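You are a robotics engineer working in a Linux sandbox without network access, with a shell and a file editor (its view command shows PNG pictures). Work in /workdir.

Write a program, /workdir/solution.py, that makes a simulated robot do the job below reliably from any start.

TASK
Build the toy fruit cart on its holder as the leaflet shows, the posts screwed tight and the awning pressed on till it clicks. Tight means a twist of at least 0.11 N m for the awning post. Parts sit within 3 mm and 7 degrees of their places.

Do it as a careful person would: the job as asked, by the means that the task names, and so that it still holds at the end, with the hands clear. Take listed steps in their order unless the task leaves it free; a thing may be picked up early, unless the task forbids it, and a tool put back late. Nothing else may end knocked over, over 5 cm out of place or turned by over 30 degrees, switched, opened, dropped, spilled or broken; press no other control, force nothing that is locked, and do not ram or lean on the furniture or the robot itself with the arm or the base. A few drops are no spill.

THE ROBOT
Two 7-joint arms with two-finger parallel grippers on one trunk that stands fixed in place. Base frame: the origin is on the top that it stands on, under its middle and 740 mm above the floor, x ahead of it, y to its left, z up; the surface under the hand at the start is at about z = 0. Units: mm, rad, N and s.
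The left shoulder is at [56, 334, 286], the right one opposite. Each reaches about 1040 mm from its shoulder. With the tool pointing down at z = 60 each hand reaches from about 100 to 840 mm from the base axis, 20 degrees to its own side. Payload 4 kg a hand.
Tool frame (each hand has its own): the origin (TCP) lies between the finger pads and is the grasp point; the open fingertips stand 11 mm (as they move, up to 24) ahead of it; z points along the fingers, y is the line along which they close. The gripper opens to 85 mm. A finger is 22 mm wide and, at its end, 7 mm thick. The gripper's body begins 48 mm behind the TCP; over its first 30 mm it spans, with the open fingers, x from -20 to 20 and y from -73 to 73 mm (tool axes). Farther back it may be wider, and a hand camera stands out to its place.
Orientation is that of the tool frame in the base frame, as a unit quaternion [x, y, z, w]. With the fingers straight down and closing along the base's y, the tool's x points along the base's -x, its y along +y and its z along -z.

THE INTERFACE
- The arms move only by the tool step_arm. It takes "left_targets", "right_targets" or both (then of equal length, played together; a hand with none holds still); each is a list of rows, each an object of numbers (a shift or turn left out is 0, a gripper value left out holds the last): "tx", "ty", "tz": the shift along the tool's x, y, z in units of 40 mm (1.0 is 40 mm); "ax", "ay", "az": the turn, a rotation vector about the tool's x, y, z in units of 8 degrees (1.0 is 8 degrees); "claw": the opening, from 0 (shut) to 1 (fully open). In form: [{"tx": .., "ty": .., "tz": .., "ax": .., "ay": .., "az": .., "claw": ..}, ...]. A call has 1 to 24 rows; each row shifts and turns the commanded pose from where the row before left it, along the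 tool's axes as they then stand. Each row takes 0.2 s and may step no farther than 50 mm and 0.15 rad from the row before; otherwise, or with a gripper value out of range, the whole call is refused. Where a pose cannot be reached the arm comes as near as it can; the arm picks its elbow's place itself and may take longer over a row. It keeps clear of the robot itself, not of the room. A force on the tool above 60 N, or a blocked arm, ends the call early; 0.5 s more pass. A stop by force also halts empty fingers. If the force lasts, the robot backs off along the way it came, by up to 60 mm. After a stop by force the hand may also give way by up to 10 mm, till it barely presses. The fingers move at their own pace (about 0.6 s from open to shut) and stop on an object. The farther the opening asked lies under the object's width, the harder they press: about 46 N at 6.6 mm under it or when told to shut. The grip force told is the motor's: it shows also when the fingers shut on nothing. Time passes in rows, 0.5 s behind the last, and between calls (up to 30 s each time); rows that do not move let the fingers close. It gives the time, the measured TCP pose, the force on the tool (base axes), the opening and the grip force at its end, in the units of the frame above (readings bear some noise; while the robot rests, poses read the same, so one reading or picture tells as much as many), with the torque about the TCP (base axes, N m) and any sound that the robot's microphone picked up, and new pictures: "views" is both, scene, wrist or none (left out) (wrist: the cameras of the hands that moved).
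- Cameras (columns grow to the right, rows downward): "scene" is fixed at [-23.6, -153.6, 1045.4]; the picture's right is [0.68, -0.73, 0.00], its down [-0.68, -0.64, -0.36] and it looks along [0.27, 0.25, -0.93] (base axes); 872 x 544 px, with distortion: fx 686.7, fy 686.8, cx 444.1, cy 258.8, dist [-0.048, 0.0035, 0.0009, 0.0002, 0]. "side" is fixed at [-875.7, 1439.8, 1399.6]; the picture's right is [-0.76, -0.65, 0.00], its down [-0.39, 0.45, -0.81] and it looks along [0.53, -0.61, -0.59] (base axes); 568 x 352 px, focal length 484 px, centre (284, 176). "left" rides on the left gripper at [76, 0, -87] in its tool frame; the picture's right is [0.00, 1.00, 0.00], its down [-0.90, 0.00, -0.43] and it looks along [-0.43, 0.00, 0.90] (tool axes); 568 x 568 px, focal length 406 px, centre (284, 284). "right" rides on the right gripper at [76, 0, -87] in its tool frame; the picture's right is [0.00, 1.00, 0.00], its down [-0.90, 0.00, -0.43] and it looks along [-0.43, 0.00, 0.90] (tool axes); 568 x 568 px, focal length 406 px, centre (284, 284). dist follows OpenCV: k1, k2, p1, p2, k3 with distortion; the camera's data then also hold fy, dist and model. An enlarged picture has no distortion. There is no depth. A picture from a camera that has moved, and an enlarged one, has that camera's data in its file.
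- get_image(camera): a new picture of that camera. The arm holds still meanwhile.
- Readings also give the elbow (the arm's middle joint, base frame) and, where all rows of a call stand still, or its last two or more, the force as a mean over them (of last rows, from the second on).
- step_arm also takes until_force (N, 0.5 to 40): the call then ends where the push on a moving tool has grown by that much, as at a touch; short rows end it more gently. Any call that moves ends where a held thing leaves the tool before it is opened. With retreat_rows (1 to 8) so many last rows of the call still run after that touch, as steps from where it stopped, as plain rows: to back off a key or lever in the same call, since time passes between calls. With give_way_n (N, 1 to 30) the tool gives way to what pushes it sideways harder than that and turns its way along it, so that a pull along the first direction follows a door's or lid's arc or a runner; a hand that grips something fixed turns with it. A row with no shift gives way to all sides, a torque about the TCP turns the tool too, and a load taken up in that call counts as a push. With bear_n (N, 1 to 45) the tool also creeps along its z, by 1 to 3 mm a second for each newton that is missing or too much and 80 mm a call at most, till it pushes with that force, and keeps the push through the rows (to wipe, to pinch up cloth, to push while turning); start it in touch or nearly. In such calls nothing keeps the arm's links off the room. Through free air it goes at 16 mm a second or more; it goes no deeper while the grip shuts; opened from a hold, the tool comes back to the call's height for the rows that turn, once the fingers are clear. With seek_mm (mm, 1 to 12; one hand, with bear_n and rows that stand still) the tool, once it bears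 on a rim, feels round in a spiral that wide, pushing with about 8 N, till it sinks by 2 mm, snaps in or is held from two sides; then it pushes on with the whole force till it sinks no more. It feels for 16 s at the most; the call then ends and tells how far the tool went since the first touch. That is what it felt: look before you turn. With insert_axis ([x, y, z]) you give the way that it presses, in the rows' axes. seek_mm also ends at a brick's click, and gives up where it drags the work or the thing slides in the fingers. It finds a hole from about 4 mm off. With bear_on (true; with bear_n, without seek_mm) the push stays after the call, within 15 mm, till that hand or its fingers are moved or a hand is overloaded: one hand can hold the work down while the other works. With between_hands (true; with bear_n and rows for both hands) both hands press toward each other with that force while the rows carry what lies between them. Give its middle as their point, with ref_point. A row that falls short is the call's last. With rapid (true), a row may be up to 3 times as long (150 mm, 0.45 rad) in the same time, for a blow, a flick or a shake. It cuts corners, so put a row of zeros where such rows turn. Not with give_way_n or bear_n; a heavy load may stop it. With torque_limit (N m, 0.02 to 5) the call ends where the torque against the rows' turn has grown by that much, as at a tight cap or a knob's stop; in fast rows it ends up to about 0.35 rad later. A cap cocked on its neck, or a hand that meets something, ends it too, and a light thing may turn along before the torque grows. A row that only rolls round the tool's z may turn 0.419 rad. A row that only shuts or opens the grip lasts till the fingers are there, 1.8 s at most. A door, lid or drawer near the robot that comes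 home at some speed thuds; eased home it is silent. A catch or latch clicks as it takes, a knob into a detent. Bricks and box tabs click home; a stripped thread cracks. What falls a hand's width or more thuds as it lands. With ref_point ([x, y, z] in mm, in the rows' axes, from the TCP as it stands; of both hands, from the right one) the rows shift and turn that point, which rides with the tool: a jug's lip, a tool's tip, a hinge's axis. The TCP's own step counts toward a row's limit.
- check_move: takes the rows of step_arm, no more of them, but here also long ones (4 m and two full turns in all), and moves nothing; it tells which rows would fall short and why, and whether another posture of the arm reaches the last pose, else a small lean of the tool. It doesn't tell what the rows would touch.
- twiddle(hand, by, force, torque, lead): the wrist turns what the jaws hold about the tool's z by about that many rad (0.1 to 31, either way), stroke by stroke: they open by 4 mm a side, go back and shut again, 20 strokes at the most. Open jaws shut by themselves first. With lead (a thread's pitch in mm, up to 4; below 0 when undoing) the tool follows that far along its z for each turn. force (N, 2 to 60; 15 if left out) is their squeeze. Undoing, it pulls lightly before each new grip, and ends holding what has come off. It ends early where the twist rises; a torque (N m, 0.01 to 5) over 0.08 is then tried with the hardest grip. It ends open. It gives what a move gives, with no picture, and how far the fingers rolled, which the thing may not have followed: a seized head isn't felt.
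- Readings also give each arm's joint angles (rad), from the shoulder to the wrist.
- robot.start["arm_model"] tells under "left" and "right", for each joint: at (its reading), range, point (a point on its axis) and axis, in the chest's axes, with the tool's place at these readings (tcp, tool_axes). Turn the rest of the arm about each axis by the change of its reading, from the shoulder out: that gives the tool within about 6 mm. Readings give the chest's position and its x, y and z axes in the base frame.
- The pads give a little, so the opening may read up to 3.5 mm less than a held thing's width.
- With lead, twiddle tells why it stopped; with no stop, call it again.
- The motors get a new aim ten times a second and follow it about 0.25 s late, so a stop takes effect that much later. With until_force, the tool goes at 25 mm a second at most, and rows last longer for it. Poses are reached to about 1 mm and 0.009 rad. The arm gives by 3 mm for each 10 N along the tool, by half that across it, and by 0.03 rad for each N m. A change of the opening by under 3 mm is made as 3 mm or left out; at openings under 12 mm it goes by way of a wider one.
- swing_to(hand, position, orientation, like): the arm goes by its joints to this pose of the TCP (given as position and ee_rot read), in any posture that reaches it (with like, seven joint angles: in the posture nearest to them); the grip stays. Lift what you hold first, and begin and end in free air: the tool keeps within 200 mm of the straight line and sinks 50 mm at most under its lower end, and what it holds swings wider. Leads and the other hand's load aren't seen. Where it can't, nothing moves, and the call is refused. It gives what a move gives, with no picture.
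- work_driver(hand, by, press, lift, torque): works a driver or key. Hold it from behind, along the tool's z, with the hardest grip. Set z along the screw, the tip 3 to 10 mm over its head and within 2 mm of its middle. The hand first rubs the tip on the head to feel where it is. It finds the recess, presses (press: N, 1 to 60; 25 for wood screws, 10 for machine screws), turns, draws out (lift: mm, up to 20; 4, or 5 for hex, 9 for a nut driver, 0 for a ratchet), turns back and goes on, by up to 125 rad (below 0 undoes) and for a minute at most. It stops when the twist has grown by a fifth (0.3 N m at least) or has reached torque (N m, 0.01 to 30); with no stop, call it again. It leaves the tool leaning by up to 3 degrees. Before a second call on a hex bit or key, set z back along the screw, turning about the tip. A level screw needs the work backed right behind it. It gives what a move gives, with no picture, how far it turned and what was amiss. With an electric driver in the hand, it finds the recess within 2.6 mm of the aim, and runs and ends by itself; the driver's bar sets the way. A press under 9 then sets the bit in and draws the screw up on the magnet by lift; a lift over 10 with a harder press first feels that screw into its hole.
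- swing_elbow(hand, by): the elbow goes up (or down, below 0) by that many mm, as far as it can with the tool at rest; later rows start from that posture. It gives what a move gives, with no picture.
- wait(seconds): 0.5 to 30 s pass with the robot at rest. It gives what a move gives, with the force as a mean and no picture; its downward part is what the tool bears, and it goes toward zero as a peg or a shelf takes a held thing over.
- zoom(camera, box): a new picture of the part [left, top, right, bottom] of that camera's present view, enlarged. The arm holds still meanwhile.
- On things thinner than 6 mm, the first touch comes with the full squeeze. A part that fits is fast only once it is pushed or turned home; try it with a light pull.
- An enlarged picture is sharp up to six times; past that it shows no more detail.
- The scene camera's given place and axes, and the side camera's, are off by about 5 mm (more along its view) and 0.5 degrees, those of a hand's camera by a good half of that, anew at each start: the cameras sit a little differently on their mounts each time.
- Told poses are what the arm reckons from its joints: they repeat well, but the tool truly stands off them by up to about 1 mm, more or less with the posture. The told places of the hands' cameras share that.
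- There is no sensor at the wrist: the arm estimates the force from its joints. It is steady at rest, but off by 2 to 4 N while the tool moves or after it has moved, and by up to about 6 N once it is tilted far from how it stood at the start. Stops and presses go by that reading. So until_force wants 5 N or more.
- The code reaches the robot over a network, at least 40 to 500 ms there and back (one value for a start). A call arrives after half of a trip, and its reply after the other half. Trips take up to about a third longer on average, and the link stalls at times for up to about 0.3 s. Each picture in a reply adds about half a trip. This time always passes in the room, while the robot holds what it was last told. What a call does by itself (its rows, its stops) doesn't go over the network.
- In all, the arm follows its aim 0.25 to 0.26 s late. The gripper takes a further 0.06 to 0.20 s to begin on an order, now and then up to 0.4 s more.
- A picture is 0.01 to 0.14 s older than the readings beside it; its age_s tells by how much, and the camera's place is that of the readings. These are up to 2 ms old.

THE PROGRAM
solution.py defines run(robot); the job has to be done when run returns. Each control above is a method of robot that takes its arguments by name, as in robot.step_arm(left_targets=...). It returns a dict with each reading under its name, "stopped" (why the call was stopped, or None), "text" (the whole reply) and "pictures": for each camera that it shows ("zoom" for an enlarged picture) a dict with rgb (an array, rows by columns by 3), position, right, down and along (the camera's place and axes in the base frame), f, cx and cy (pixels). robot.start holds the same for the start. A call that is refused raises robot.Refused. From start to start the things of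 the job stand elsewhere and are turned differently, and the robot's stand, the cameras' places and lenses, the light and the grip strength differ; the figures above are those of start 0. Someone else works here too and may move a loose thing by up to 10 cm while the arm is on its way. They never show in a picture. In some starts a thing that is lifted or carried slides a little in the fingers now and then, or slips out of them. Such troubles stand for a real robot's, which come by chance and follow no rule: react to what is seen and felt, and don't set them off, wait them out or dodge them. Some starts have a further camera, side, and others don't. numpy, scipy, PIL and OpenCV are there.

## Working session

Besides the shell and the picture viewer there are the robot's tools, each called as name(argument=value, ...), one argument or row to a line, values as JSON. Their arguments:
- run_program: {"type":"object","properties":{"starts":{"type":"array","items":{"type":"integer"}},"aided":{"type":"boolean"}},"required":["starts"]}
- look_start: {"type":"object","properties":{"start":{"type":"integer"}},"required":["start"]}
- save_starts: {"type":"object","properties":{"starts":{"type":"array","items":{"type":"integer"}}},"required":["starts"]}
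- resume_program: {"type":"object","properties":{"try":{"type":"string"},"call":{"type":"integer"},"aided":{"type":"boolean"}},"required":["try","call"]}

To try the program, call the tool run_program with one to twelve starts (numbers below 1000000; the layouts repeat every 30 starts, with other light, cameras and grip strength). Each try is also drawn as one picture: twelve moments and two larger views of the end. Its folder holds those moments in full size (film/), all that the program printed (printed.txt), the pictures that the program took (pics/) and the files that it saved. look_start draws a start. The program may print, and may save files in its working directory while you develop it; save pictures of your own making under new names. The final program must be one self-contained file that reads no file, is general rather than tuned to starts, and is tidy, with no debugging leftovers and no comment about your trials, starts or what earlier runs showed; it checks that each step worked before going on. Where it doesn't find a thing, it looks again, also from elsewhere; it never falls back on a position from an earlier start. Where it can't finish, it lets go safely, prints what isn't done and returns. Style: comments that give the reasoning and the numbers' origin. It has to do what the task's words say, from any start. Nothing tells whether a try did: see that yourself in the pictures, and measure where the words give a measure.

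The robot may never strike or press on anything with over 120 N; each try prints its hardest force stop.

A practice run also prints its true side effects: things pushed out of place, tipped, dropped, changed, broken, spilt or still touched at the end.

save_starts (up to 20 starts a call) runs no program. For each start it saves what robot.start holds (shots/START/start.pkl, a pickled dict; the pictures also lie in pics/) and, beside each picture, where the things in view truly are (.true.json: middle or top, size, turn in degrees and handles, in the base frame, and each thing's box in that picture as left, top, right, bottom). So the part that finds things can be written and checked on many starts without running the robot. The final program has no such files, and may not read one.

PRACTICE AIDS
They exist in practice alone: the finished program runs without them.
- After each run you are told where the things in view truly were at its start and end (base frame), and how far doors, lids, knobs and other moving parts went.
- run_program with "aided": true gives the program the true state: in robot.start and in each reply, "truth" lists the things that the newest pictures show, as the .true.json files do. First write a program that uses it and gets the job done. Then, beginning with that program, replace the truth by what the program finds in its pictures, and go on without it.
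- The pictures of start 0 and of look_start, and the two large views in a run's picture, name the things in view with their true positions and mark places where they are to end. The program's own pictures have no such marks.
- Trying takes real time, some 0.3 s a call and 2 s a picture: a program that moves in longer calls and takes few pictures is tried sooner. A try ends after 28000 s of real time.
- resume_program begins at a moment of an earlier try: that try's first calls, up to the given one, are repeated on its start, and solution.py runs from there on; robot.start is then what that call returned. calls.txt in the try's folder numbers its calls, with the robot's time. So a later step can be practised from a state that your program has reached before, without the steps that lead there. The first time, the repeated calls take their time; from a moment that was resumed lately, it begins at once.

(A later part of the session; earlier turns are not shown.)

```bash
cd /workdir && cat src/g_job.py
```

```text
# ---------------------------------------------------------------- the job

# How far off a pose may be, as three shifts and three turns.
ON_TABLE = (10, 10, 0.7, 0.7, 0.7, 6)
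JUST_SEEN = (2, 2, 1, 1.5, 1.5, 2)
IN_HAND = (4, 0.5, 4, 0.7, 5, 0.7)      # the pads fix a part along their closing line, but it can slide between them
ON_HOLDER_PINS = (4, 4, 0.7, 0.4, 0.8, 2)
ON_CART = (3, 3, 2, 2, 2, 3)

# Where a part that met a rim is tried next, in mm from its aim, along and across the cart.
PECKS = [(0, 0), (0, 0.6), (0, -0.6), (0.7, 0), (-0.7, 0), (0.6, 1.1), (-0.6, -1.1), (-0.6, 1.1), (0.6, -1.1)]


def over(x, y, z, yaw):
    return shift(x, y, z) @ turn(z=yaw) @ DOWN


class Job:
    def __init__(self, robot):
        self.robot = robot
        self.arms = [Arm(robot, "left"), Arm(robot, "right")]
        self.world = World(self.arms)
        self.planner = Planner(self.world, self.arms)
        self.arm = None         # the arm at work; the other one is parked
        self.cart = None        # the cart's frame, as the hand at work last saw it

    # -- getting about

    @staticmethod
    def ready_pose(arm):
        """High over the arm's half of the table; the leaflet is 265 mm tall."""
        return over(320, arm.side * 190, 380, arm.side * 90)

    def park(self):
        """Folds the arm up over its own base, out of the other's way."""
        self.travel(over(320, self.arm.side * 190, 380, self.arm.side * 135))
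        self.arm.swing(self.arm.from_polar((-self.arm.side * 12, 170, 660, 0, -60, 180)))
        self.arm = None

    def use(self, arm):
        if arm is not self.arm:
            if self.arm:
                self.park()
            arm.swing(self.ready_pose(arm))
            self.arm = arm

    def checked(self, reply):
        """Raises Trouble if the load is gone or the move was cut short."""
        self.check_load(reply)
        if reply["stopped"]:
            raise Trouble(f"a move was stopped: {reply['stopped']}")
        return reply

    def check_load(self, reply):
        arm, thing = self.arm, self.arm.held
        if thing and (arm.opening < arm.held_width - 3.5 or "left the tool" in (reply["stopped"] or "")):
            arm.held, thing.lost = None, True
            raise Trouble(f"the {thing.name} slipped out of the fingers")

    def travel(self, goal, opening=None, look=False):
        arm = self.arm
        widest = arm.opening if opening is None else max(opening, arm.opening)
        reply = self.checked(arm.play(self.planner.route(arm, goal, widest), opening, look))
        if distance(arm.pose, goal)[0] > 8:
            raise Trouble("the arm fell short of its goal")
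        return arm.view(reply) if look else None

    def viewpoint(self, spot, z, roll):
        """A pose in reach and clear of things from which the camera looks at about this spot, or None."""
        arm = self.arm
        for inward, lean in product((0, 0.15, 0.3, 0.45), (0, 15)):
            x, y = spot[:2] + inward * (self.ready_pose(arm)[:2, 3] - spot[:2])
            polar = arm.polar(over(x, y, z, 0))
            polar[5] = roll
            # The camera stands 76 mm out and looks 25 degrees inward.
            polar = arm.polar(arm.from_polar(polar) @ shift(0.4 * (z - spot[2]) - 40))
            polar[1], polar[4], polar[5] = np.clip(polar[1], 250, 620), lean * np.sign(400 - polar[1]), roll
            pose = arm.from_polar(polar)
            if self.planner.room(arm, pose, 85, self.world.obstacles(arm), (0,)) > 11:
                return pose
        return None

    def look_round(self, spot, z, rolls=(60, 180, 300)):
        """Pictures of a spot from several sides."""
        poses = [self.viewpoint(spot, z, roll) for roll in rolls]
        return [self.travel(pose, 85, look=True) for pose in poses if pose is not None]

    def look_everywhere(self):
        """Yields one spot on the table after another, with pictures of it."""
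        for arm in sorted(self.arms, key=lambda arm: arm is not self.arm):
            self.use(arm)
            for x, y in ((300, 60), (450, 150), (450, 400), (200, 450), (120, 150)):
                spot = np.array([x, arm.side * y, 0.0])
                views = self.look_round(spot, 330, (100, 260))
                if views:
                    yield spot, views

    # -- finding things

    def survey(self):
        """Each hand looks ahead, outward, back and inward from above; the scene camera looks once both are parked."""
        views = []
        for arm in sorted(self.arms, key=lambda arm: abs(arm.pose[1, 3])):
            arm.rise(390 - arm.pose[2, 3], 35, opening=85)
            self.use(arm)
            for x, y, yaw in ((290, 200, 0), (330, 200, 90), (330, 170, 180), (380, 270, 270)):
                views.append(self.travel(over(x, arm.side * y, 380, arm.side * yaw), look=True))
            self.park()
        picture = self.robot.get_image(camera="scene")["pictures"]["scene"]
        views.append(View(picture, camera_of(picture)))
        self.world.find_table(views)
        missing, more = self.world.take_stock(views), self.look_everywhere()
        while missing:
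            _, views = next(more, (None, None))
            if views is None:
                raise Trouble("not found: " + ", ".join(missing))
            missing = self.world.take_stock(views)

    def calibrate(self):
        """Looks at the holder from three sides, for the camera's true seat and the holder's handle end."""
        arm, holder = self.arm, self.world.named("holder")[0]
        views = []
        for yaw, z in ((90, 250), (90, 140), (180, 170), (270, 140), (270, 250)):
            pose = over(*holder.pose[:2, 3], z, arm.side * yaw) @ shift(0.3 * (z - 100) - 10)
            views.append(self.travel(pose, 85, look=True))
        arm.correction, pose = calibrate(holder.shape, holder.pose, views, self.world.seen(holder))
        holder.pose = max(pose, pose @ turn(z=180), key=lambda pose: sum(lettering(view, pose) for view in views))
        self.cart = holder.pose @ ON_HOLDER

    def sight(self, thing, view):
        """Measures a loose thing where it was last known. Tells whether it is there."""
        others, level = self.world.seen(thing), standing(thing.name)[2, 3]
        if tilt(thing.pose) < 5 and abs(thing.pose[2, 3] - level) < 4:
            pose = shift(*thing.pose[:2, 3], level) @ turn(z=heading(thing.pose))
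            fit = measure(thing.shape, pose, [view], others, ON_TABLE, (18, 3, 1.5, 1))
        else:
            fit = measure(thing.shape, thing.pose, [view], others, JUST_SEEN, (3, 2, 1))
        if thing.name in NEAR_TWINS:
            twin = measure(thing.shape, fit.pose @ turn(z=NEAR_TWINS[thing.name]), [view], others, JUST_SEEN, (2, 1, 1))
            fit = max(fit, twin, key=lambda fit: fit.score)
        if fit.share > 0.5:
            thing.put(fit.pose)
        return fit.share > 0.5

    def find_near(self, thing, spot):
        """Looks for a thing all round a spot, whichever way up it lies. Tells whether it was found."""
        views = self.look_round(spot * (1, 1, 0), 230)
        others = self.world.seen(thing)
        fits = tumbled(thing.shape, views, others, spot) if len(views) > 1 else []
        for pose in self.world.look_for(thing.name, views, without=[thing], near=spot) if views else ():
            fits += [measure(thing.shape, pose @ turn(z=yaw), views, others, (3, 3, 2, 3, 3, 5), (4, 2, 1))
                     for yaw in {0, NEAR_TWINS.get(thing.name, 0)}]
        fit = max(fits, key=lambda fit: fit.score, default=None)
        if fit and fit.share > 0.55:
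            thing.put(fit.pose)
            thing.failures = []
        return not thing.lost

    def find_again(self, thing):
        """Looks for a thing that was dropped or moved: first near its last place, then all over the table."""
        if self.find_near(thing, thing.middle):
            return
        for spot, views in self.look_everywhere():
            spot = lump_of(thing.shape, colour_rating(thing.shape, views, self.world.seen(thing)), spot)
            if spot is not None and self.find_near(thing, spot):
                return
        raise Trouble(f"the {thing.name} cannot be found")

    def see_load(self, view):
        """Measures how the part sits in the fingers. Tells whether that worked."""
        arm, thing = self.arm, self.arm.held
        fit = measure(thing.shape, thing.pose, [view], self.world.seen(thing), IN_HAND, (10, 2, 1, 1), arm.pose)
        if fit.share > 0.4:
            arm.grip, thing.pose = inv(arm.pose) @ fit.pose, fit.pose
        return fit.share > 0.4

    def see_cart(self, views, guides):
        """Measures the cart by these of its parts; all that is on it moves along. Tells whether that worked."""
        members = [thing for thing in self.world.things if thing.name in guides and (thing.on_cart or thing.name == "holder")]
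        fit = measure(guide_shape(guides), self.cart, views, self.world.seen(*members), ON_HOLDER_PINS, (8, 2, 1, 1))
        if fit.share > 0.45:
            for thing in self.world.things:
                if thing.on_cart:
                    thing.pose = fit.pose @ inv(self.cart) @ thing.pose
            self.cart = fit.pose
        return fit.share > 0.45

    def sits_right(self, thing, views):
        """Measures a fitted part. Tells whether it is in its place, with some margin on the task's 3 mm and 7 degrees."""
        goal = min((self.cart @ STEPS[thing.step].place @ turn(z=yaw) for yaw in SYMMETRY.get(thing.name, (0, 180))),
                   key=lambda goal: distance(goal, thing.pose)[1])
        fit = measure(thing.shape, goal, views, self.world.seen(thing), ON_CART, (4, 2, 1))
        thing.put(fit.pose)
        mm, degrees = distance(goal, thing.pose)
        return fit.share > 0.4 and mm < 2.7 and degrees < 6.5

    # -- taking and putting down

    def take(self, thing, hold):
        """Looks, grasps and lifts. Returns False if the look calls for a new plan."""
        self.use(hold.arm)
        arm, planned = hold.arm, thing.pose
        thing.failures.append(hold)
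        pose = lifted(hold.tool(planned), hold.look_height(thing, planned))
        if hold.grip.width < 6:     # a board shows nothing from straight above
            pose = max((pose @ shift(y=s * 35) for s in BOTH),
                       key=lambda pose: self.planner.room(arm, pose, hold.opening, self.world.obstacles(arm), (0,)))
        if not self.sight(thing, self.travel(pose, hold.opening, look=True)):
            thing.lost = True
            self.find_again(thing)
            return False
        if thing.name == "post":
            thing.pose = thing.pose @ turn(z=heading(inv(thing.pose) @ planned))
        mm, degrees = distance(planned, thing.pose)
        if mm > 15 or degrees > 12 or self.planner.room_to_take(thing, thing.pose, hold) < 1:
            thing.failures.pop()
            return False
        tool, top = hold.tool(thing.pose), hold.look_height(thing, thing.pose)
        self.checked(arm.line(lifted(tool, top - 13)))
        arm.line(tool, 4, until_force=10)
        if arm.pose[2, 3] > tool[2, 3] + 2:
            arm.rise(top)
            raise Trouble(f"the fingers met something on their way to the {thing.name}")
        arm.open_to(0)
        if not -3 < arm.opening - hold.grip.width < 1.5:
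            width = arm.opening
            arm.open_to(max(hold.opening, width + 6))
            arm.rise(top)
            raise Trouble(f"the fingers closed to {width:.1f} mm on the {thing.name}")
        # The pads have centred it between them and squared it up.
        arm.held, arm.held_width, arm.grip = thing, arm.opening, inv(arm.pose) @ thing.pose
        arm.grip[1, 3] = (inv(tool) @ thing.pose)[1, 3]
        self.checked(arm.rise(18, 4))
        return True

    def let_go(self, spare):
        """Opens the fingers, draws them up and returns a picture of what they left."""
        arm, thing = self.arm, self.arm.held
        arm.held, thing.failures = None, []
        arm.open_to(max(arm.held_width + spare, 13))
        arm.rise(8, 4)
        return arm.view(arm.rise(max(10, thing.top - arm.pose[2, 3] + 50), 15, look=True))

    def free_spots(self, thing):
        """Upright poses of a thing on free table, near both to it and to the cart."""
        obstacles = self.world.seen(thing) + self.world.walls + [(CART_ZONE, self.cart)]
        spots = np.array(list(product(np.arange(120, 520, 30), np.arange(-420, 421, 30), [0])))
        for spot in sorted(spots, key=lambda spot: norm(spot - thing.middle) + 0.5 * norm(spot - self.cart[:3, 3])):
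            for yaw in range(0, 360, 45):
                place = shift(*spot) @ turn(z=heading(self.cart) + yaw) @ resting(thing.shape)
                if self.world.on_table(spot, 100) and clearance([(thing.shape, place)], obstacles) > 25:
                    yield place

    def spot_for(self, thing, arm, grip, opening, step=None):
        """A free spot on which the thing can be set down as it sits in the tool, and from which it can be fitted."""
        obstacles = self.world.obstacles(arm, thing)
        for _, place in zip(range(300), self.free_spots(thing)):
            if self.planner.room(arm, place @ inv(grip), opening, obstacles, (0, 30, 70)) > 8:
                if step is None or self.direct_hold(thing, place, step, arm)[0] < 30:
                    return place
        return None

    def direct_hold(self, thing, pose, step, busy):
        """The best hold that serves both to take the thing and to fit it, with its cost."""
        return self.planner.best_hold(thing, pose, busy,
                                      lambda hold, grip: self.planner.goal_for(thing, hold, grip, step, self.cart) is not None)

    def lower(self, goal, force=6):
        """Lowers the load till it bears on something. Returns how far it then is above its goal."""
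        arm = self.arm
        self.check_load(arm.line(lifted(goal, -2.5) @ inv(arm.grip), 2, until_force=force))
        return arm.held.pose[2, 3] - goal[2, 3]

    def set_down(self, place):
        arm, thing = self.arm, self.arm.held
        self.see_load(self.travel(lifted(place, 20) @ inv(arm.grip), look=True))
        self.checked(arm.line(lifted(place, 6) @ inv(arm.grip)))
        if self.lower(place) > 2:
            self.lower(place, 9)
        thing.lost = not self.sight(thing, self.let_go(10))

    def move_aside(self, thing, step=None):
        """Moves a thing to a free spot: out of the cart's way, or to where it can be held for its step."""
        places = {}

        def suits(hold, grip):
            places[hold] = self.spot_for(thing, hold.arm, grip, hold.opening, step)
            return places[hold] is not None

        _, hold = self.planner.best_hold(thing, thing.pose, self.arm, suits)
        if hold is None:
            thing.lost = True       # a second look may show it otherwise
            raise Trouble(f"there is no way to take the {thing.name}")
        if self.take(thing, hold):
            self.set_down(places[hold])

    # -- fitting

    def aim(self, step, hold):
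        """Brings the part to just over its place, by a picture of both it and the cart. Returns its goal."""
        arm, thing = self.arm, self.arm.held
        spin = self.planner.goal_for(thing, hold, arm.grip, step, self.cart)
        if spin is None:
            raise Trouble(f"the {thing.name} cannot be fitted as it is held")
        above = lifted(self.cart @ step.place @ spin, step.entry + 20)
        obstacles = self.world.obstacles(arm)
        sides = [shift(*self.cart[:3, 1] * s * step.aside) @ lifted(above, rise) @ inv(arm.grip)
                 for rise in (0, 25, 50) for s in BOTH]
        sides.sort(key=lambda pose: (-arm.reaches(pose) * clearance(arm.parts(pose), obstacles, 10), distance(pose, arm.pose)[0]))
        for beside in sides[:2]:
            view = self.travel(beside, look=True)
            if self.see_load(view) and self.see_cart([view], step.guides):
                break
        else:
            raise Trouble(f"the {thing.name} or its place does not show as it should")
        goal = self.cart @ step.place @ spin
        self.checked(arm.line(lifted(goal, step.entry + 20) @ inv(arm.grip), 12))
        self.see_load(arm.view(self.checked(arm.line(lifted(goal, step.entry + 7) @ inv(arm.grip), 6, look=True))))
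        self.checked(arm.line(lifted(goal, step.entry + 3) @ inv(arm.grip), 3))
        return goal

    def wriggle(self, goal, height):
        """Circles while the load sinks onto a rim at this height above its goal, so that it slips over."""
        arm = self.arm
        self.checked(arm.line(lifted(goal, height + 1) @ inv(arm.grip), 3))
        spiral = [shift(*carry(turn(z=40 * k), (min(0.4 + k / 18, 1.6), 0, height - 1 - k / 14))) for k in range(36)]
        self.checked(arm.play([step @ goal @ inv(arm.grip) for step in spiral + [shift(z=height - 4)]]))

    def insert(self, step, goal):
        """Lowers the part into its place. Where it meets the rim, it is raised and tried a little to one side."""
        arm, inside = self.arm, step.entry - 3 if step.name in UPRIGHT_ONLY else 2.5
        if step.name == "handle":
            # Its eye has 0.5 mm of play on the square boss, and a miss would tip the cart before it is felt.
            self.wriggle(goal, 16.5)
            return self.lower(goal) < inside or self.lower(goal, 9) < inside
        for along, across in PECKS:
            aim = shift(*self.cart[:3, :2] @ (along, across)) @ goal
            if along or across:
                self.checked(arm.line(lifted(aim, step.entry + 3) @ inv(arm.grip), 2))
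            if self.lower(aim) < inside or self.lower(aim) < inside:
                return True
        return False

    def screw(self, goal):
        """Turns the post down its stud until the twist has twice risen well past the task's 0.11 N m."""
        arm, thing = self.arm, self.arm.held
        (x, y), yaw = thing.pose[:2, 3], heading(arm.pose @ DOWN)
        arm.held, stops = None, 0
        arm.open_to(arm.held_width + 8)
        for _ in range(9):
            arm.play(arm.arc(arm.aim, over(x, y, arm.pose[2, 3], yaw)))     # the strokes drift off the axis
            if stops == 2:
                break
            reply = arm.order(self.robot.twiddle, by=9, force=15, lead=1.25, torque=0.2)
            tight = "torque asked for" in (reply["stopped"] or "")
            stops = 0 if not tight else stops + 1 if reply["fingers rolled"] < 1 else 1
        arm.held, arm.grip = thing, inv(arm.pose) @ goal
        return stops == 2

    def press(self, goal):
        arm = self.arm
        for force in (6, 8, 8, 8, 8, 8):
            arm.line(lifted(goal, -14) @ inv(arm.grip), 1.5, until_force=force)
            if arm.force[2] > 35:
                break
        arm.line(lifted(arm.pose, 0.3 * arm.force[2]))
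        return True

    def fit(self, number):
        """Does one of the leaflet's steps, or something towards it."""
        step = STEPS[number]
        loose = [thing for thing in self.world.named(step.name) if not thing.on_cart]
        (_, hold), thing = min([(self.direct_hold(thing, thing.pose, step, self.arm), thing) for thing in loose],
                               key=lambda option: option[0][0])
        if hold is None:
            return self.move_aside(thing, step)
        if not self.take(thing, hold):
            return
        for _ in range(3):
            goal = self.aim(step, hold)
            if self.insert(step, goal):
                break
            self.checked(self.arm.line(lifted(goal, step.entry + 8) @ inv(self.arm.grip), 3))
        else:
            raise Trouble(f"the {thing.name} does not go in")
        home = self.screw(goal) if step.name == "post" else self.press(goal) if step.name == "awning" else True
        view = self.let_go(RELEASE)
        thing.step = number
        if not (self.sits_right(thing, [view]) and home):
            raise Trouble(f"the {thing.name} may not be home")

    # -- the whole

    def in_the_way(self):
        """A loose part that lies where the cart is to stand, or None."""
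        for thing in self.world.things:
            if thing.name in GRIPS and not thing.on_cart and clearance([(thing.shape, thing.pose)], [(CART_ZONE, self.cart)]) < 4:
                return thing
        return None

    def next_step(self):
        return min(set(range(len(STEPS))) - {thing.step for thing in self.world.things}, default=None)

    def inspect(self):
        """Looks at the cart from both sides. What is not in its place counts as loose again."""
        fitted = [thing for thing in self.world.things if thing.on_cart]
        if not fitted:
            return
        top, views = max(thing.top for thing in fitted), []
        for s in BOTH:
            pose = self.cart @ turn(z=90 * s) @ shift(-0.45 * top - 35, 0, top + 60) @ DOWN
            if self.planner.room(self.arm, pose, 85, self.world.obstacles(self.arm), (0,)) > 11:
                views.append(self.travel(pose, 85, look=True))
        self.see_cart(views, tuple({thing.name for thing in fitted} & {"chassis", "deck"}))
        for thing in fitted:
            if not self.sits_right(thing, views):
                thing.step, thing.lost = None, True

    def recover(self):
        """Frees the hand, and finds out how things stand."""
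        arm = self.arm
        if arm.held:
            place = self.spot_for(arm.held, arm, arm.grip, arm.opening + 10)
            if place is None:
                raise Trouble(f"there is no room to put the {arm.held.name} down")
            self.set_down(place)
        self.find_lost()
        self.inspect()

    def find_lost(self):
        for thing in self.world.things:
            if thing.lost:
                self.find_again(thing)

    def build(self):
        self.survey()
        for arm in reversed(self.arms):
            self.use(arm)
            self.calibrate()
        self.work()

    def work(self):
        troubles, unsure = 0, False
        for _ in range(80):
            try:
                if unsure:
                    self.recover()
                    unsure = False
                self.find_lost()
                number, thing = self.next_step(), self.in_the_way()
                if number is None:
                    self.inspect()
                    if self.next_step() is None:
                        return
                elif thing and thing.name != STEPS[number].name or thing and number == 0:
                    self.move_aside(thing)
                else:
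                    self.fit(number)
            except Trouble as trouble:
                print("Trouble:", trouble)
                troubles, unsure = troubles + 1, True
                if troubles > 6:
                    break
        raise Trouble("too much went wrong")


def run(robot):
    job = Job(robot)
    job.build()
    job.park()
```

```bash
cd /workdir && cat src/d_arm.py src/e_world.py src/f_plan.py
```

```text
# ---------------------------------------------------------------- an arm

class Trouble(Exception):
    """A step went otherwise than planned. It may be tried again."""


def camera_of(picture):
    camera = shift(*picture["position"])
    camera[:3, :3] = Rotation.from_matrix(np.c_[picture["right"], picture["down"], picture["along"]]).as_matrix()
    return camera


class Arm:
    """One arm with its hand and camera. It is always used elbow up, in the upright plane through its base."""

    def __init__(self, robot, name):
        self.robot, self.name, self.side = robot, name, 1 if name == "left" else -1
        model = robot.start["arm_model"][name]
        joints = np.array(model["point"])
        self.shoulder = np.r_[joints[0, :2], joints[1, 2]] + robot.start["chest position"]
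        self.upper, self.fore = norm(joints[3] - joints[1]), norm(joints[5] - joints[3])
        self.hand = norm(model["tcp"] - joints[5])
        self.limits = np.array(model["range"])
        self.correction = np.eye(4)     # from the camera's told place to its true one
        self.held = None                # the thing in the fingers
        self.grip = None                # its pose in the tool frame
        self.held_width = 0.0
        self.read(robot.start)
        self.aim = self.pose            # where the motors' present orders take the tool, on average

    def read(self, reply):
        self.pose = shift(*reply[self.name + "_position"])
        self.pose[:3, :3] = Rotation.from_quat(reply[self.name + "_ee_rot"]).as_matrix()
        self.opening = float(reply[self.name + "_gripper_width"])
        self.force = np.array(reply[self.name + "_contact_force"])
        if self.held:
            self.held.pose = self.pose @ self.grip
        return reply

    def parts(self, pose, opening=None):
        """(shape, pose) of all that moves with the tool."""
        fingers = finger_shape(round(float(np.clip(self.opening if opening is None else opening, 0, 85))))
        return [(fingers, pose), (HAND_BODY, pose)] + ([(self.held.shape, pose @ self.grip)] if self.held else [])

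    # -- reach

    def posture(self, pose):
        """The joint angles (rad) for a tool pose, or None where one is too near its limit."""
        wrist = pose[:3, 3] - self.hand * pose[:3, 2] - self.shoulder
        bearing = math.atan2(wrist[1], wrist[0])
        cosine = (wrist @ wrist - self.upper ** 2 - self.fore ** 2) / (2 * self.upper * self.fore)
        if not -1 < cosine < math.cos(0.36):        # an arm that is all but straight is clumsy
            return None
        elbow = math.acos(cosine)
        shoulder = (math.atan2(norm(wrist[:2]), wrist[2])
                    - math.atan2(self.fore * math.sin(elbow), self.upper + self.fore * cosine))
        forearm = turn(z=math.degrees(bearing)) @ turn(y=math.degrees(shoulder + elbow))
        swivel, bend, roll = Rotation.from_matrix(forearm[:3, :3].T @ pose[:3, :3]).as_euler("ZYZ")
        angles = np.array([-self.side * bearing, shoulder, 0, elbow, self.side * swivel, bend,
                           self.side * roll % (2 * math.pi) - math.pi])
        margin = np.array([0.1, 0.1, 0, 0.06, 0.1, 0.08, 0.14])
        inside = np.all((angles > self.limits[:, 0] + margin) & (angles < self.limits[:, 1] - margin))
        return angles if inside and bend > 0.2 and abs(swivel) < 1.5 else None

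    def reaches(self, *poses):
        return all(self.posture(pose) is not None for pose in poses)

    def polar(self, pose):
        """The wrist's bearing, radius and height from the shoulder, and the tool's lean (2) and roll.

        Straight lines in these keep the wrist off the base and the last joint off its stop."""
        wrist = pose[:3, 3] - self.hand * pose[:3, 2] - self.shoulder
        bearing = math.degrees(math.atan2(wrist[1], wrist[0]))
        local = turn(z=-bearing) @ pose
        lean = unit(np.cross((0, 0, -1), local[:3, 2])) * angle_between((0, 0, -1), local[:3, 2])
        roll = heading(turn(*-lean) @ local @ inv(DOWN)) % 360
        return np.array([bearing, norm(wrist[:2]), wrist[2], lean[0], lean[1], roll])

    def from_polar(self, polar):
        bearing, radius, height, lean_x, lean_y, roll = polar
        return (shift(*self.shoulder) @ turn(z=bearing) @ shift(radius, 0, height) @ turn(lean_x, lean_y)
                @ turn(z=roll) @ DOWN @ shift(z=self.hand))

    def raised(self, pose, z):
        """The pose with its TCP at this height, drawn in where the arm is too short for that."""
        polar = self.polar(lifted(pose, z - pose[2, 3]))
        polar[1] = min(polar[1], math.sqrt(max((self.upper + self.fore - 17) ** 2 - polar[2] ** 2, 1)))
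        return self.from_polar(polar)

    def arc(self, start, goal):
        """Poses from start to goal, round the arm's base, each a row's length from the last."""
        a, b = self.polar(start), self.polar(goal)
        coarse = [self.from_polar(a + (b - a) * share) for share in np.linspace(0, 1, 9)]
        mm, degrees = 8 * np.max([distance(p, q) for p, q in zip(coarse, coarse[1:])], 0)
        count = math.ceil(max(mm / 36, degrees / 7.5, 1e-3))
        return [self.from_polar(a + (b - a) * (k + 1) / count) for k in range(count)]

    # -- moves

    def play(self, poses, opening=None, look=False, **options):
        """Moves through the poses, a row each."""
        rows = [dict(zip(("tx", "ty", "tz", "ax", "ay", "az"),
                         (untwist(inv(a) @ b) / (40, 40, 40, 8, 8, 8)).tolist()))
                for a, b in zip([self.aim] + poses, poses)]
        if opening is not None:
            rows[0]["claw"] = float(np.clip(opening / 85, 0, 1))
        if look:
            rows += [{"tx": 0.0}]       # lets the arm come to rest, as the picture is older than the readings
        while True:
            some, rows = rows[:24], rows[24:]
            reply = self.read(self.robot.step_arm(**{self.name + "_targets": some}, **options,
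                                                  views="wrist" if look and not rows else "none"))
            if reply["stopped"] or not rows:
                break
        # Rows are relative, so that errors would add up. But the joints stick, which scatters each
        # single reading by 0.3 mm: after a short move only a part of the miss is believed.
        missed = reply["stopped"] or distance(poses[-1], self.pose)[0] > 2.5
        trust = 1.0 if missed else 0.8 if distance(self.aim, poses[-1])[0] > 50 else 0.4
        self.aim = poses[-1] @ twist(trust * untwist(inv(poses[-1]) @ self.pose))
        return reply

    def line(self, goal, step=20.0, **options):
        """Moves straight to the goal, in rows of at most `step` mm."""
        mm, degrees = distance(self.aim, goal)
        count, way = math.ceil(max(mm / step, degrees / 4, 1e-3)), untwist(inv(self.aim) @ goal)
        return self.play([self.aim @ twist(way * (k + 1) / count) for k in range(count)], **options)

    def rise(self, by, step=20.0, **options):
        return self.line(lifted(self.aim, by), step, **options)

    def open_to(self, opening):
        return self.play([self.aim], opening)

    def order(self, control, **arguments):
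        """Uses one of the robot's own moves."""
        reply = self.read(control(hand=self.name, **arguments))
        self.aim = self.pose
        return reply

    def swing(self, goal):
        """Goes by the joints, which also brings the elbow back into the arm's plane."""
        self.order(self.robot.swing_to, position=goal[:3, 3].tolist(), like=self.posture(goal).tolist(),
                   orientation=Rotation.from_matrix(goal[:3, :3]).as_quat().tolist())

    def view(self, reply=None):
        """The hand's picture from this reply, or else a new one."""
        if not reply or self.name not in (reply.get("pictures") or {}):
            reply = self.robot.get_image(camera=self.name)
        picture = reply["pictures"][self.name]
        return View(picture, camera_of(picture) @ self.correction, self.parts(self.pose)[:1])
# ---------------------------------------------------------------- what is where

# The things to find, in the order of the search: how many there are, and after how many degrees each looks the same.
# Large and plain things come first, as they hide or mimic the others.
INVENTORY = {"awning": (1, 180), "chassis": (1, 180), "wheels": (2, 180), "post": (2, 15), "handle": (1, 360),
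             "purple": (1, 180), "orange": (1, 180), "green": (1, 180), "deck": (1, 180), "holder": (1, 180),
             "sign": (1, 180), "carton": (1, 180), "wheel rest": (1, 180), "sign rest": (1, 180)}
SCENERY = ("carton", "sign rest", "wheel rest")

# Turns about the upright after which a thing looks nearly the same, but would not fit.
NEAR_TWINS = {"chassis": 180, "purple": 90, "orange": 90, "green": 90}


def standing(name):
    """The pose of a thing that stands the right way up at the origin; the sign stands in its rest."""
    return lifted(resting(SHAPES[name]), 4 * (name == "sign"))


class Thing:
    def __init__(self, name, pose):
        self.name, self.shape, self.pose = name, SHAPES[name], pose
        self.step = None        # the number of the leaflet's step, once it is fitted
        self.lost = False       # it is not where `pose` says, though probably near
        self.failures = []      # the holds that came to nothing where it now lies

    @property
    def middle(self):
        return carry(self.pose, self.shape.middle)

    @property
    def top(self):
        return carry(self.pose, self.shape.corners)[:, 2].max()

    @property
    def on_cart(self):
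        return self.step is not None

    def put(self, pose):
        """Round things look the same when rolled. Their frames are kept so that one of their grips lies level."""
        if self.name == "wheels":
            up = inv(pose)[:3, :3] @ ((0, 0, 1) if abs(pose[2, 1]) < 0.9 else (-1, 0, 0))
            pose = pose @ turn(y=math.degrees(math.atan2(up[0], up[2])))
        if self.name == "post" and tilt(pose) > 3:
            pose = pose @ turn(z=math.degrees(math.atan2(pose[2, 1], pose[2, 0])))
        self.pose, self.lost = pose, False


class World:
    def __init__(self, arms):
        self.things, self.walls = [], []
        self.low, self.high = np.array([-100.0, -750.0]), np.array([800.0, 750.0])      # the table's corners
        self.columns = {arm: shift(*arm.shoulder[:2]) for arm in arms}

    def named(self, name):
        return [thing for thing in self.things if thing.name == name]

    def seen(self, *without):
        """(shape, pose) of what may show in a picture."""
        return ([(thing.shape, thing.pose) for thing in self.things if thing not in without and not thing.lost]
                + [(MAST, np.eye(4))] + [(COLUMN, pose) for pose in self.columns.values()])

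    def obstacles(self, arm, *without):
        parked = [(PARKED_ARM, pose) for other, pose in self.columns.items() if other is not arm]
        return self.seen(arm.held, *without) + parked + self.walls

    def on_table(self, points, margin=0.0):
        return np.all((points[..., :2] > self.low + margin) & (points[..., :2] < self.high - margin), axis=-1)

    def find_table(self, views):
        """The table is the largest patch of its brown. Walls may stand right at its far edge and its ends."""
        xs, ys = np.arange(-300, 1100, 10), np.arange(-1000, 1000, 10)
        points = np.stack(np.meshgrid(xs, ys, [0.0], indexing="ij"), -1)[:, :, 0]
        brown = np.max([view.sample(view.grid_shares @ colours_of("wood") * view.free(()), view.project(points) / 3)
                        for view in views], 0)
        brown = cv2.morphologyEx((brown > 0.6).astype(np.uint8), cv2.MORPH_OPEN, np.ones((3, 3)))
        _, labels = cv2.connectedComponents(brown)
        top = labels == np.bincount(labels[brown > 0]).argmax()
        xs, ys = xs[top.sum(1) > 0.2 * top.sum(1).max()], ys[top.sum(0) > 0.2 * top.sum(0).max()]
        self.fence(np.array([xs[0], ys[0]], float), np.array([xs[-1], ys[-1]], float))
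        self.find_leaflet(views, points, brown)

    def fence(self, low, high):
        self.low, self.high = low, high
        (x0, y0), (x1, y1), up = low, high, (0, 1200)
        self.walls = [(Shape(Solid(points), spacing=400), np.eye(4))
                      for points in (block((x1, x1 + 300), (y0, y1), up), block((x0, x1), (y0 - 300, y0), up),
                                     block((x0, x1), (y1, y1 + 300), up))]

    def find_leaflet(self, views, points, brown):
        """The leaflet is as pale as the walls. But it is a notch in the table's brown, which fringes its foot."""
        probes = np.array(list(product(range(-255, 256, 30), range(-141, 0, 30), [0])))
        under = (np.abs(probes[:, 0]) < 210) & (probes[:, 1] > -96)
        spots, options = points[self.on_table(points, 60) & (brown == 0)], []
        for yaw in range(0, 360, 5):
            cells = (spots[:, None] + carry(turn(z=yaw), probes) - points[0, 0]) / 10 + 0.5
            wood = View.sample(brown.astype(np.float32), cells[..., 1::-1])
            worth = wood[:, ~under].mean(1) - 2 * wood[:, under].mean(1)
            options.append((worth.max(), shift(*spots[worth.argmax()]) @ turn(z=yaw)))
        pose = max(options, key=lambda option: option[0])[1]
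        fit = measure(SHAPES["leaflet"], pose, views, (), (20, 20, 0.01, 0.01, 0.01, 3), (35, 12, 8))
        self.things.append(Thing("leaflet", fit.pose))

    def look_for(self, name, views, count=1, without=(), near=None):
        """Poses at which the views show such a thing standing, the best first. What is known already is left out."""
        shape, others = SHAPES[name], self.seen(*without)
        slack = max(10, shape.radius / 6)

        def allowed(points):
            return self.on_table(points) & (near is None or norm(points[..., :2] - near[:2], axis=-1) < 150 + shape.radius)

        found = []
        search = Search(shape, standing(name), views, [view.free(others) for view in views])
        for pose, ratings in search.best(allowed, count + 3, np.arange(0, INVENTORY[name][1], 15), max(5, shape.radius / 9)):
            view = views[np.argmax(ratings / [view.mm_per_pixel(pose[:3, 3]) for view in views])]
            fit = measure(shape, pose, [view], others, (slack, slack, 0.1, 0.02, 0.02, 8), (1.8 * slack, 4, 2))
            found.append((np.sort(ratings)[-2:].mean() + fit.share, fit.pose))
        poses = []
        for worth, pose in sorted(found, key=lambda entry: -entry[0]):
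            if worth > 0.8 and all(norm((pose - other)[:2, 3]) > 20 for other in poses):
                poses.append(pose)
        return poses[:count]

    def take_stock(self, views):
        """Looks for all that is not known yet. Returns the names of the kit's parts that are still missing."""
        for name, (count, _) in INVENTORY.items():
            missing = count - len(self.named(name))
            for pose in self.look_for(name, views, missing) if missing else ():
                self.things.append(Thing(name, pose))
        return [name for name, (count, _) in INVENTORY.items() if name not in SCENERY and len(self.named(name)) < count]
# ---------------------------------------------------------------- the leaflet's steps

class Step(NamedTuple):
    name: str
    place: np.ndarray   # in the cart's frame, which is that of the chassis
    entry: float        # how far above its place the part first meets the cart
    guides: tuple       # the parts that it goes into, and is aimed by
    aside: float        # how far to the side the part has to be held for these to show


ON_HOLDER = shift(z=16)
STEPS = [Step("chassis", np.eye(4), 10, ("holder",), 65),
         Step("wheels", shift(-50, 0, 14), 10, ("chassis",), 0),
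         Step("wheels", shift(50, 0, 14), 10, ("chassis",), 0),
         Step("handle", shift(-80, 0, 4.5), 36.5, ("chassis",), 35),
         Step("deck", shift(z=21), 20, ("chassis",), 70),
         Step("post", shift(-80, 0, 26), 15, ("chassis", "deck"), 35),
         Step("post", shift(80, 0, 26), 15, ("chassis", "deck"), 35),
         Step("purple", shift(-44, 0, 26), 5, ("deck",), 55),
         Step("orange", shift(0, 0, 26), 5, ("deck",), 55),
         Step("green", shift(44, 0, 26), 5, ("deck",), 55),
         Step("awning", shift(z=111), 10, ("post",), 90),
         Step("sign", shift(z=132), 14, ("awning",), 30)]

# Turns about the upright that leave a part as it is, where these are not 0 and 180 degrees.
SYMMETRY = {"chassis": (0,), "handle": (0,), "post": range(0, 360, 30)}

# The room that the finished cart takes up, down to the table.
CART_ZONE = Shape(Solid(block((-75, 75), 41, (-15, 60))), Solid(block((-158, 122), 29, (-15, 60))))


@lru_cache(maxsize=None)
def guide_shape(names):
    """These parts of the cart as one shape in the cart's frame."""
    members = [(SHAPES[step.name], step.place) for step in STEPS if step.name in names]
    return joined(members or [(SHAPES["holder"], inv(ON_HOLDER))])


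# ---------------------------------------------------------------- ways to hold the parts

class Grip(NamedTuple):
    point: tuple        # midway between the fingertips, in the part's frame
    yaw: float          # at 0 the fingers close along the part's y
    width: float
    cost: float = 0.0


def punnet_grips():
    """The fingertips stay above the wheels that flank the deck. The other two sides serve only to move it."""
    return [Grip((0, 0, 12.5), 0, 44), Grip((0, 0, 10), 90, 40, 10)]


# A wheel set is best held by one wheel, as its rest flanks the sleeve. A sign that lies flat is held by its ends.
GRIPS = {"chassis": [Grip((x, 0, 7), 0, 58, abs(x)) for x in (0, -12, 12, -30, 30)],
         "wheels": [Grip((0, s * 36, 9.5), 0, 10.2) for s in BOTH] + [Grip((0, 0, -6.5), 90, 12, 10)]
         + [Grip((0, s * 36, -9), 90, 50, 30) for s in BOTH],
         "handle": [Grip((x, 0, 3), 0, 11, abs(x + 35)) for x in (-35, -27)] + [Grip((-64, 0, 3), 0, 44, 25)],
         "deck": [Grip((x, 0, 1.2), 0, 58, abs(x)) for x in (0, -10, 10, -25, 25, -45, 45)],
         "post": [Grip((0, 0, 72), yaw, 16) for yaw in range(0, 180, 30)],
         "purple": punnet_grips(), "orange": punnet_grips(), "green": punnet_grips(),
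         "awning": [Grip((0, 0, 23), 0, 19.8)],
         "sign": [Grip((0, 0, 23), 0, 5), Grip((0, 0, 15), 90, 58, 30)]}

UPRIGHT_ONLY = ("post", "awning")       # these are turned or pressed along the tool's own axis
RELEASE = 4.0                           # mm that the fingers open to let go: the cart leaves little room


class Hold(NamedTuple):
    """One way to take a thing."""
    arm: Arm
    grip: Grip
    flip: float         # 0 or 180: on which side the camera is
    lean: float         # about the fingers' closing line
    opening: float

    def tool(self, pose):
        """The tool's pose for a thing at this pose.

        A leaning pad (22 wide) is raised so that its corner goes no lower on the thing, nor into the table."""
        tips = (pose @ lifted(shift(*self.grip.point), 11 * abs(math.sin(math.radians(self.lean))))
                @ turn(z=self.grip.yaw + self.flip) @ DOWN @ turn(y=self.lean))
        lowest = tips[2, 3] - 11 * abs(tips[2, 0]) - (self.grip.width / 2 + 7) * abs(tips[2, 1])
        return lifted(tips, max(0.0, 0.8 - lowest)) @ shift(z=-tip_reach(self.grip.width))

    def look_height(self, thing, pose):
        """How far above the grasp the fingertips are 25 mm over the thing."""
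        tips = carry(self.tool(pose), (0, 0, tip_reach(self.grip.width)))[2]
        return carry(pose, thing.shape.corners)[:, 2].max() + 25 - tips


class Planner:
    """Chooses holds and paths that keep the hand clear of all that the world knows of."""

    def __init__(self, world, arms):
        self.world, self.arms = world, arms

    def room(self, arm, tool, opening, obstacles, heights):
        """The hand's least clearance at these heights above the tool's pose."""
        least = 12.0
        for height in heights:
            pose = lifted(tool, height)
            if not arm.reaches(pose) or carry(pose, HAND_BODY.corners)[:, 2].min() < 10:
                return -np.inf
            least = clearance([(finger_shape(round(opening)), pose), (HAND_BODY, pose)], obstacles, least)
            if least < 0:
                break
        return least

    def holds(self, thing, pose, busy):
        """All holds in reach with their costs, the cheapest first: upright, and by the arm that is out already."""
        options = []
        for arm, grip, flip, lean in product(self.arms, GRIPS[thing.name], (0, 180), range(-64, 65, 8)):
            hold = Hold(arm, grip, flip, lean, 0)
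            tool = hold.tool(pose)
            slant = tilt(tool @ DOWN)
            angles = arm.posture(tool) if slant < 51 and abs(tool[2, 1]) < 0.5 else None
            if angles is not None:
                cost = grip.cost + 0.6 * (abs(lean) + slant) + 40 * max(0.0, 1.0 - angles[3]) + 8 * (arm is not busy)
                cost += 10 * sum((old.grip == grip) + (old[:3] == hold[:3]) for old in thing.failures)
                options += [(cost + extra, hold._replace(opening=max(grip.width + spare, 14)))
                            for spare, extra in ((14, 0), (8, 8))]
        return sorted(options, key=lambda option: option[0])

    def room_to_take(self, thing, pose, hold):
        tool, top = hold.tool(pose), hold.look_height(thing, pose)
        own = self.room(hold.arm, tool, hold.opening, [(thing.shape, pose)], (0, top / 4))
        if own < 0:
            return own
        return self.room(hold.arm, tool, hold.opening, self.world.obstacles(hold.arm, thing), (0, top / 2, top))

    def goal_for(self, thing, hold, grip, step, cart):
        """The turn of the part on its place with which it can be fitted as it sits in the tool, or None."""
        if tilt(grip @ DOWN) > 12 and thing.name in UPRIGHT_ONLY:
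            return None
        obstacles, best = self.world.obstacles(hold.arm, thing), (np.inf, None)
        for yaw in SYMMETRY.get(thing.name, (0, 180)):
            pose = cart @ step.place @ turn(z=yaw) @ inv(grip)
            # The camera looks towards the tool's -x: the middle of the cart should lie that way.
            cost = (inv(pose) @ cart)[0, 3] + 0.05 * abs(hold.arm.polar(pose)[5] - 180)
            heights = 0, step.entry, step.entry + 45
            if cost < best[0] and self.room(hold.arm, pose, hold.grip.width + RELEASE, obstacles, heights) > -1:
                best = cost, turn(z=yaw)
        return best[1]

    def best_hold(self, thing, pose, busy, suits):
        """The cheapest hold with room for the fingers for which suits(hold, grip) is true, with its cost."""
        best = np.inf, None
        for cost, hold in self.holds(thing, pose, busy):
            if cost >= best[0]:
                break
            room = self.room_to_take(thing, pose, hold)
            cost += 5 * max(0.0, 7 - room)
            if room > 1 and cost < best[0] and suits(hold, inv(hold.tool(pose)) @ pose):
                best = cost, hold
        return best

    def route(self, arm, goal, opening):
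        """A way to the goal that goes up, round the arm's base and down with room to spare."""
        obstacles = self.world.obstacles(arm)

        def room(pose):
            return clearance(arm.parts(pose, opening), obstacles, 20)

        def lowest(pose):
            return min(carry(at, shape.corners)[:, 2].min() for shape, at in arm.parts(pose, opening))

        def porch(pose):
            """A pose near this one with free air above it: the mast and the arms' bases overhang the table."""
            need = min(5, room(pose) - 2)
            for reach, bearing in [(0, 0)] + list(product((20, 45, 80), range(0, 360, 45))):
                out = shift(*carry(turn(z=bearing), (reach, 0, 0.4 * reach))) @ pose
                if (arm.reaches(out) and all(room(arm.raised(out, z)) > 12 for z in np.arange(out[2, 3] + 30, 400, 40))
                        and all(room(step) > need for step in arm.arc(pose, out))):
                    return out
            return pose

        def cruise(start, end):
            # A load goes as low as it can, where a slip does least harm. An empty hand goes over the height of a post.
            floor = 0 if distance(start, end)[0] < 100 else 40 if arm.held else 130
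            least = max(pose[2, 3] + floor - lowest(pose) for pose in (start, end))
            usual = least if arm.held and floor else max(least, start[2, 3], end[2, 3])
            levels = sorted(np.r_[np.arange(usual, least, -30), np.arange(usual, 440, 15)], key=lambda z: abs(z - usual))
            ends = room(start) - 2, room(end) - 2
            for margin, z in product((15, 6), levels):
                corners = [start, arm.raised(start, z), arm.raised(end, z), end]
                legs = [arm.arc(a, b) for a, b in zip(corners, corners[1:])]
                needs = min(margin, ends[0]), margin, min(margin, ends[1])
                if (arm.reaches(*legs[1]) and room(corners[1]) > margin
                        and all(room(pose) > need for leg, need in zip(legs, needs) for pose in leg)):
                    return corners
            return None

        corners = cruise(arm.aim, goal) or cruise(porch(arm.aim), porch(goal))
        if not corners:
            raise Trouble("no clear way for the hand")
        # The arm lags behind its aim; a row at rest keeps it from cutting the corner.
        corners = [arm.aim, *corners, goal]
        return [pose for a, b in zip(corners, corners[1:]) if max(distance(a, b)) > 0.5
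                for pose in arm.arc(a, b) + [b]] or [goal]
```

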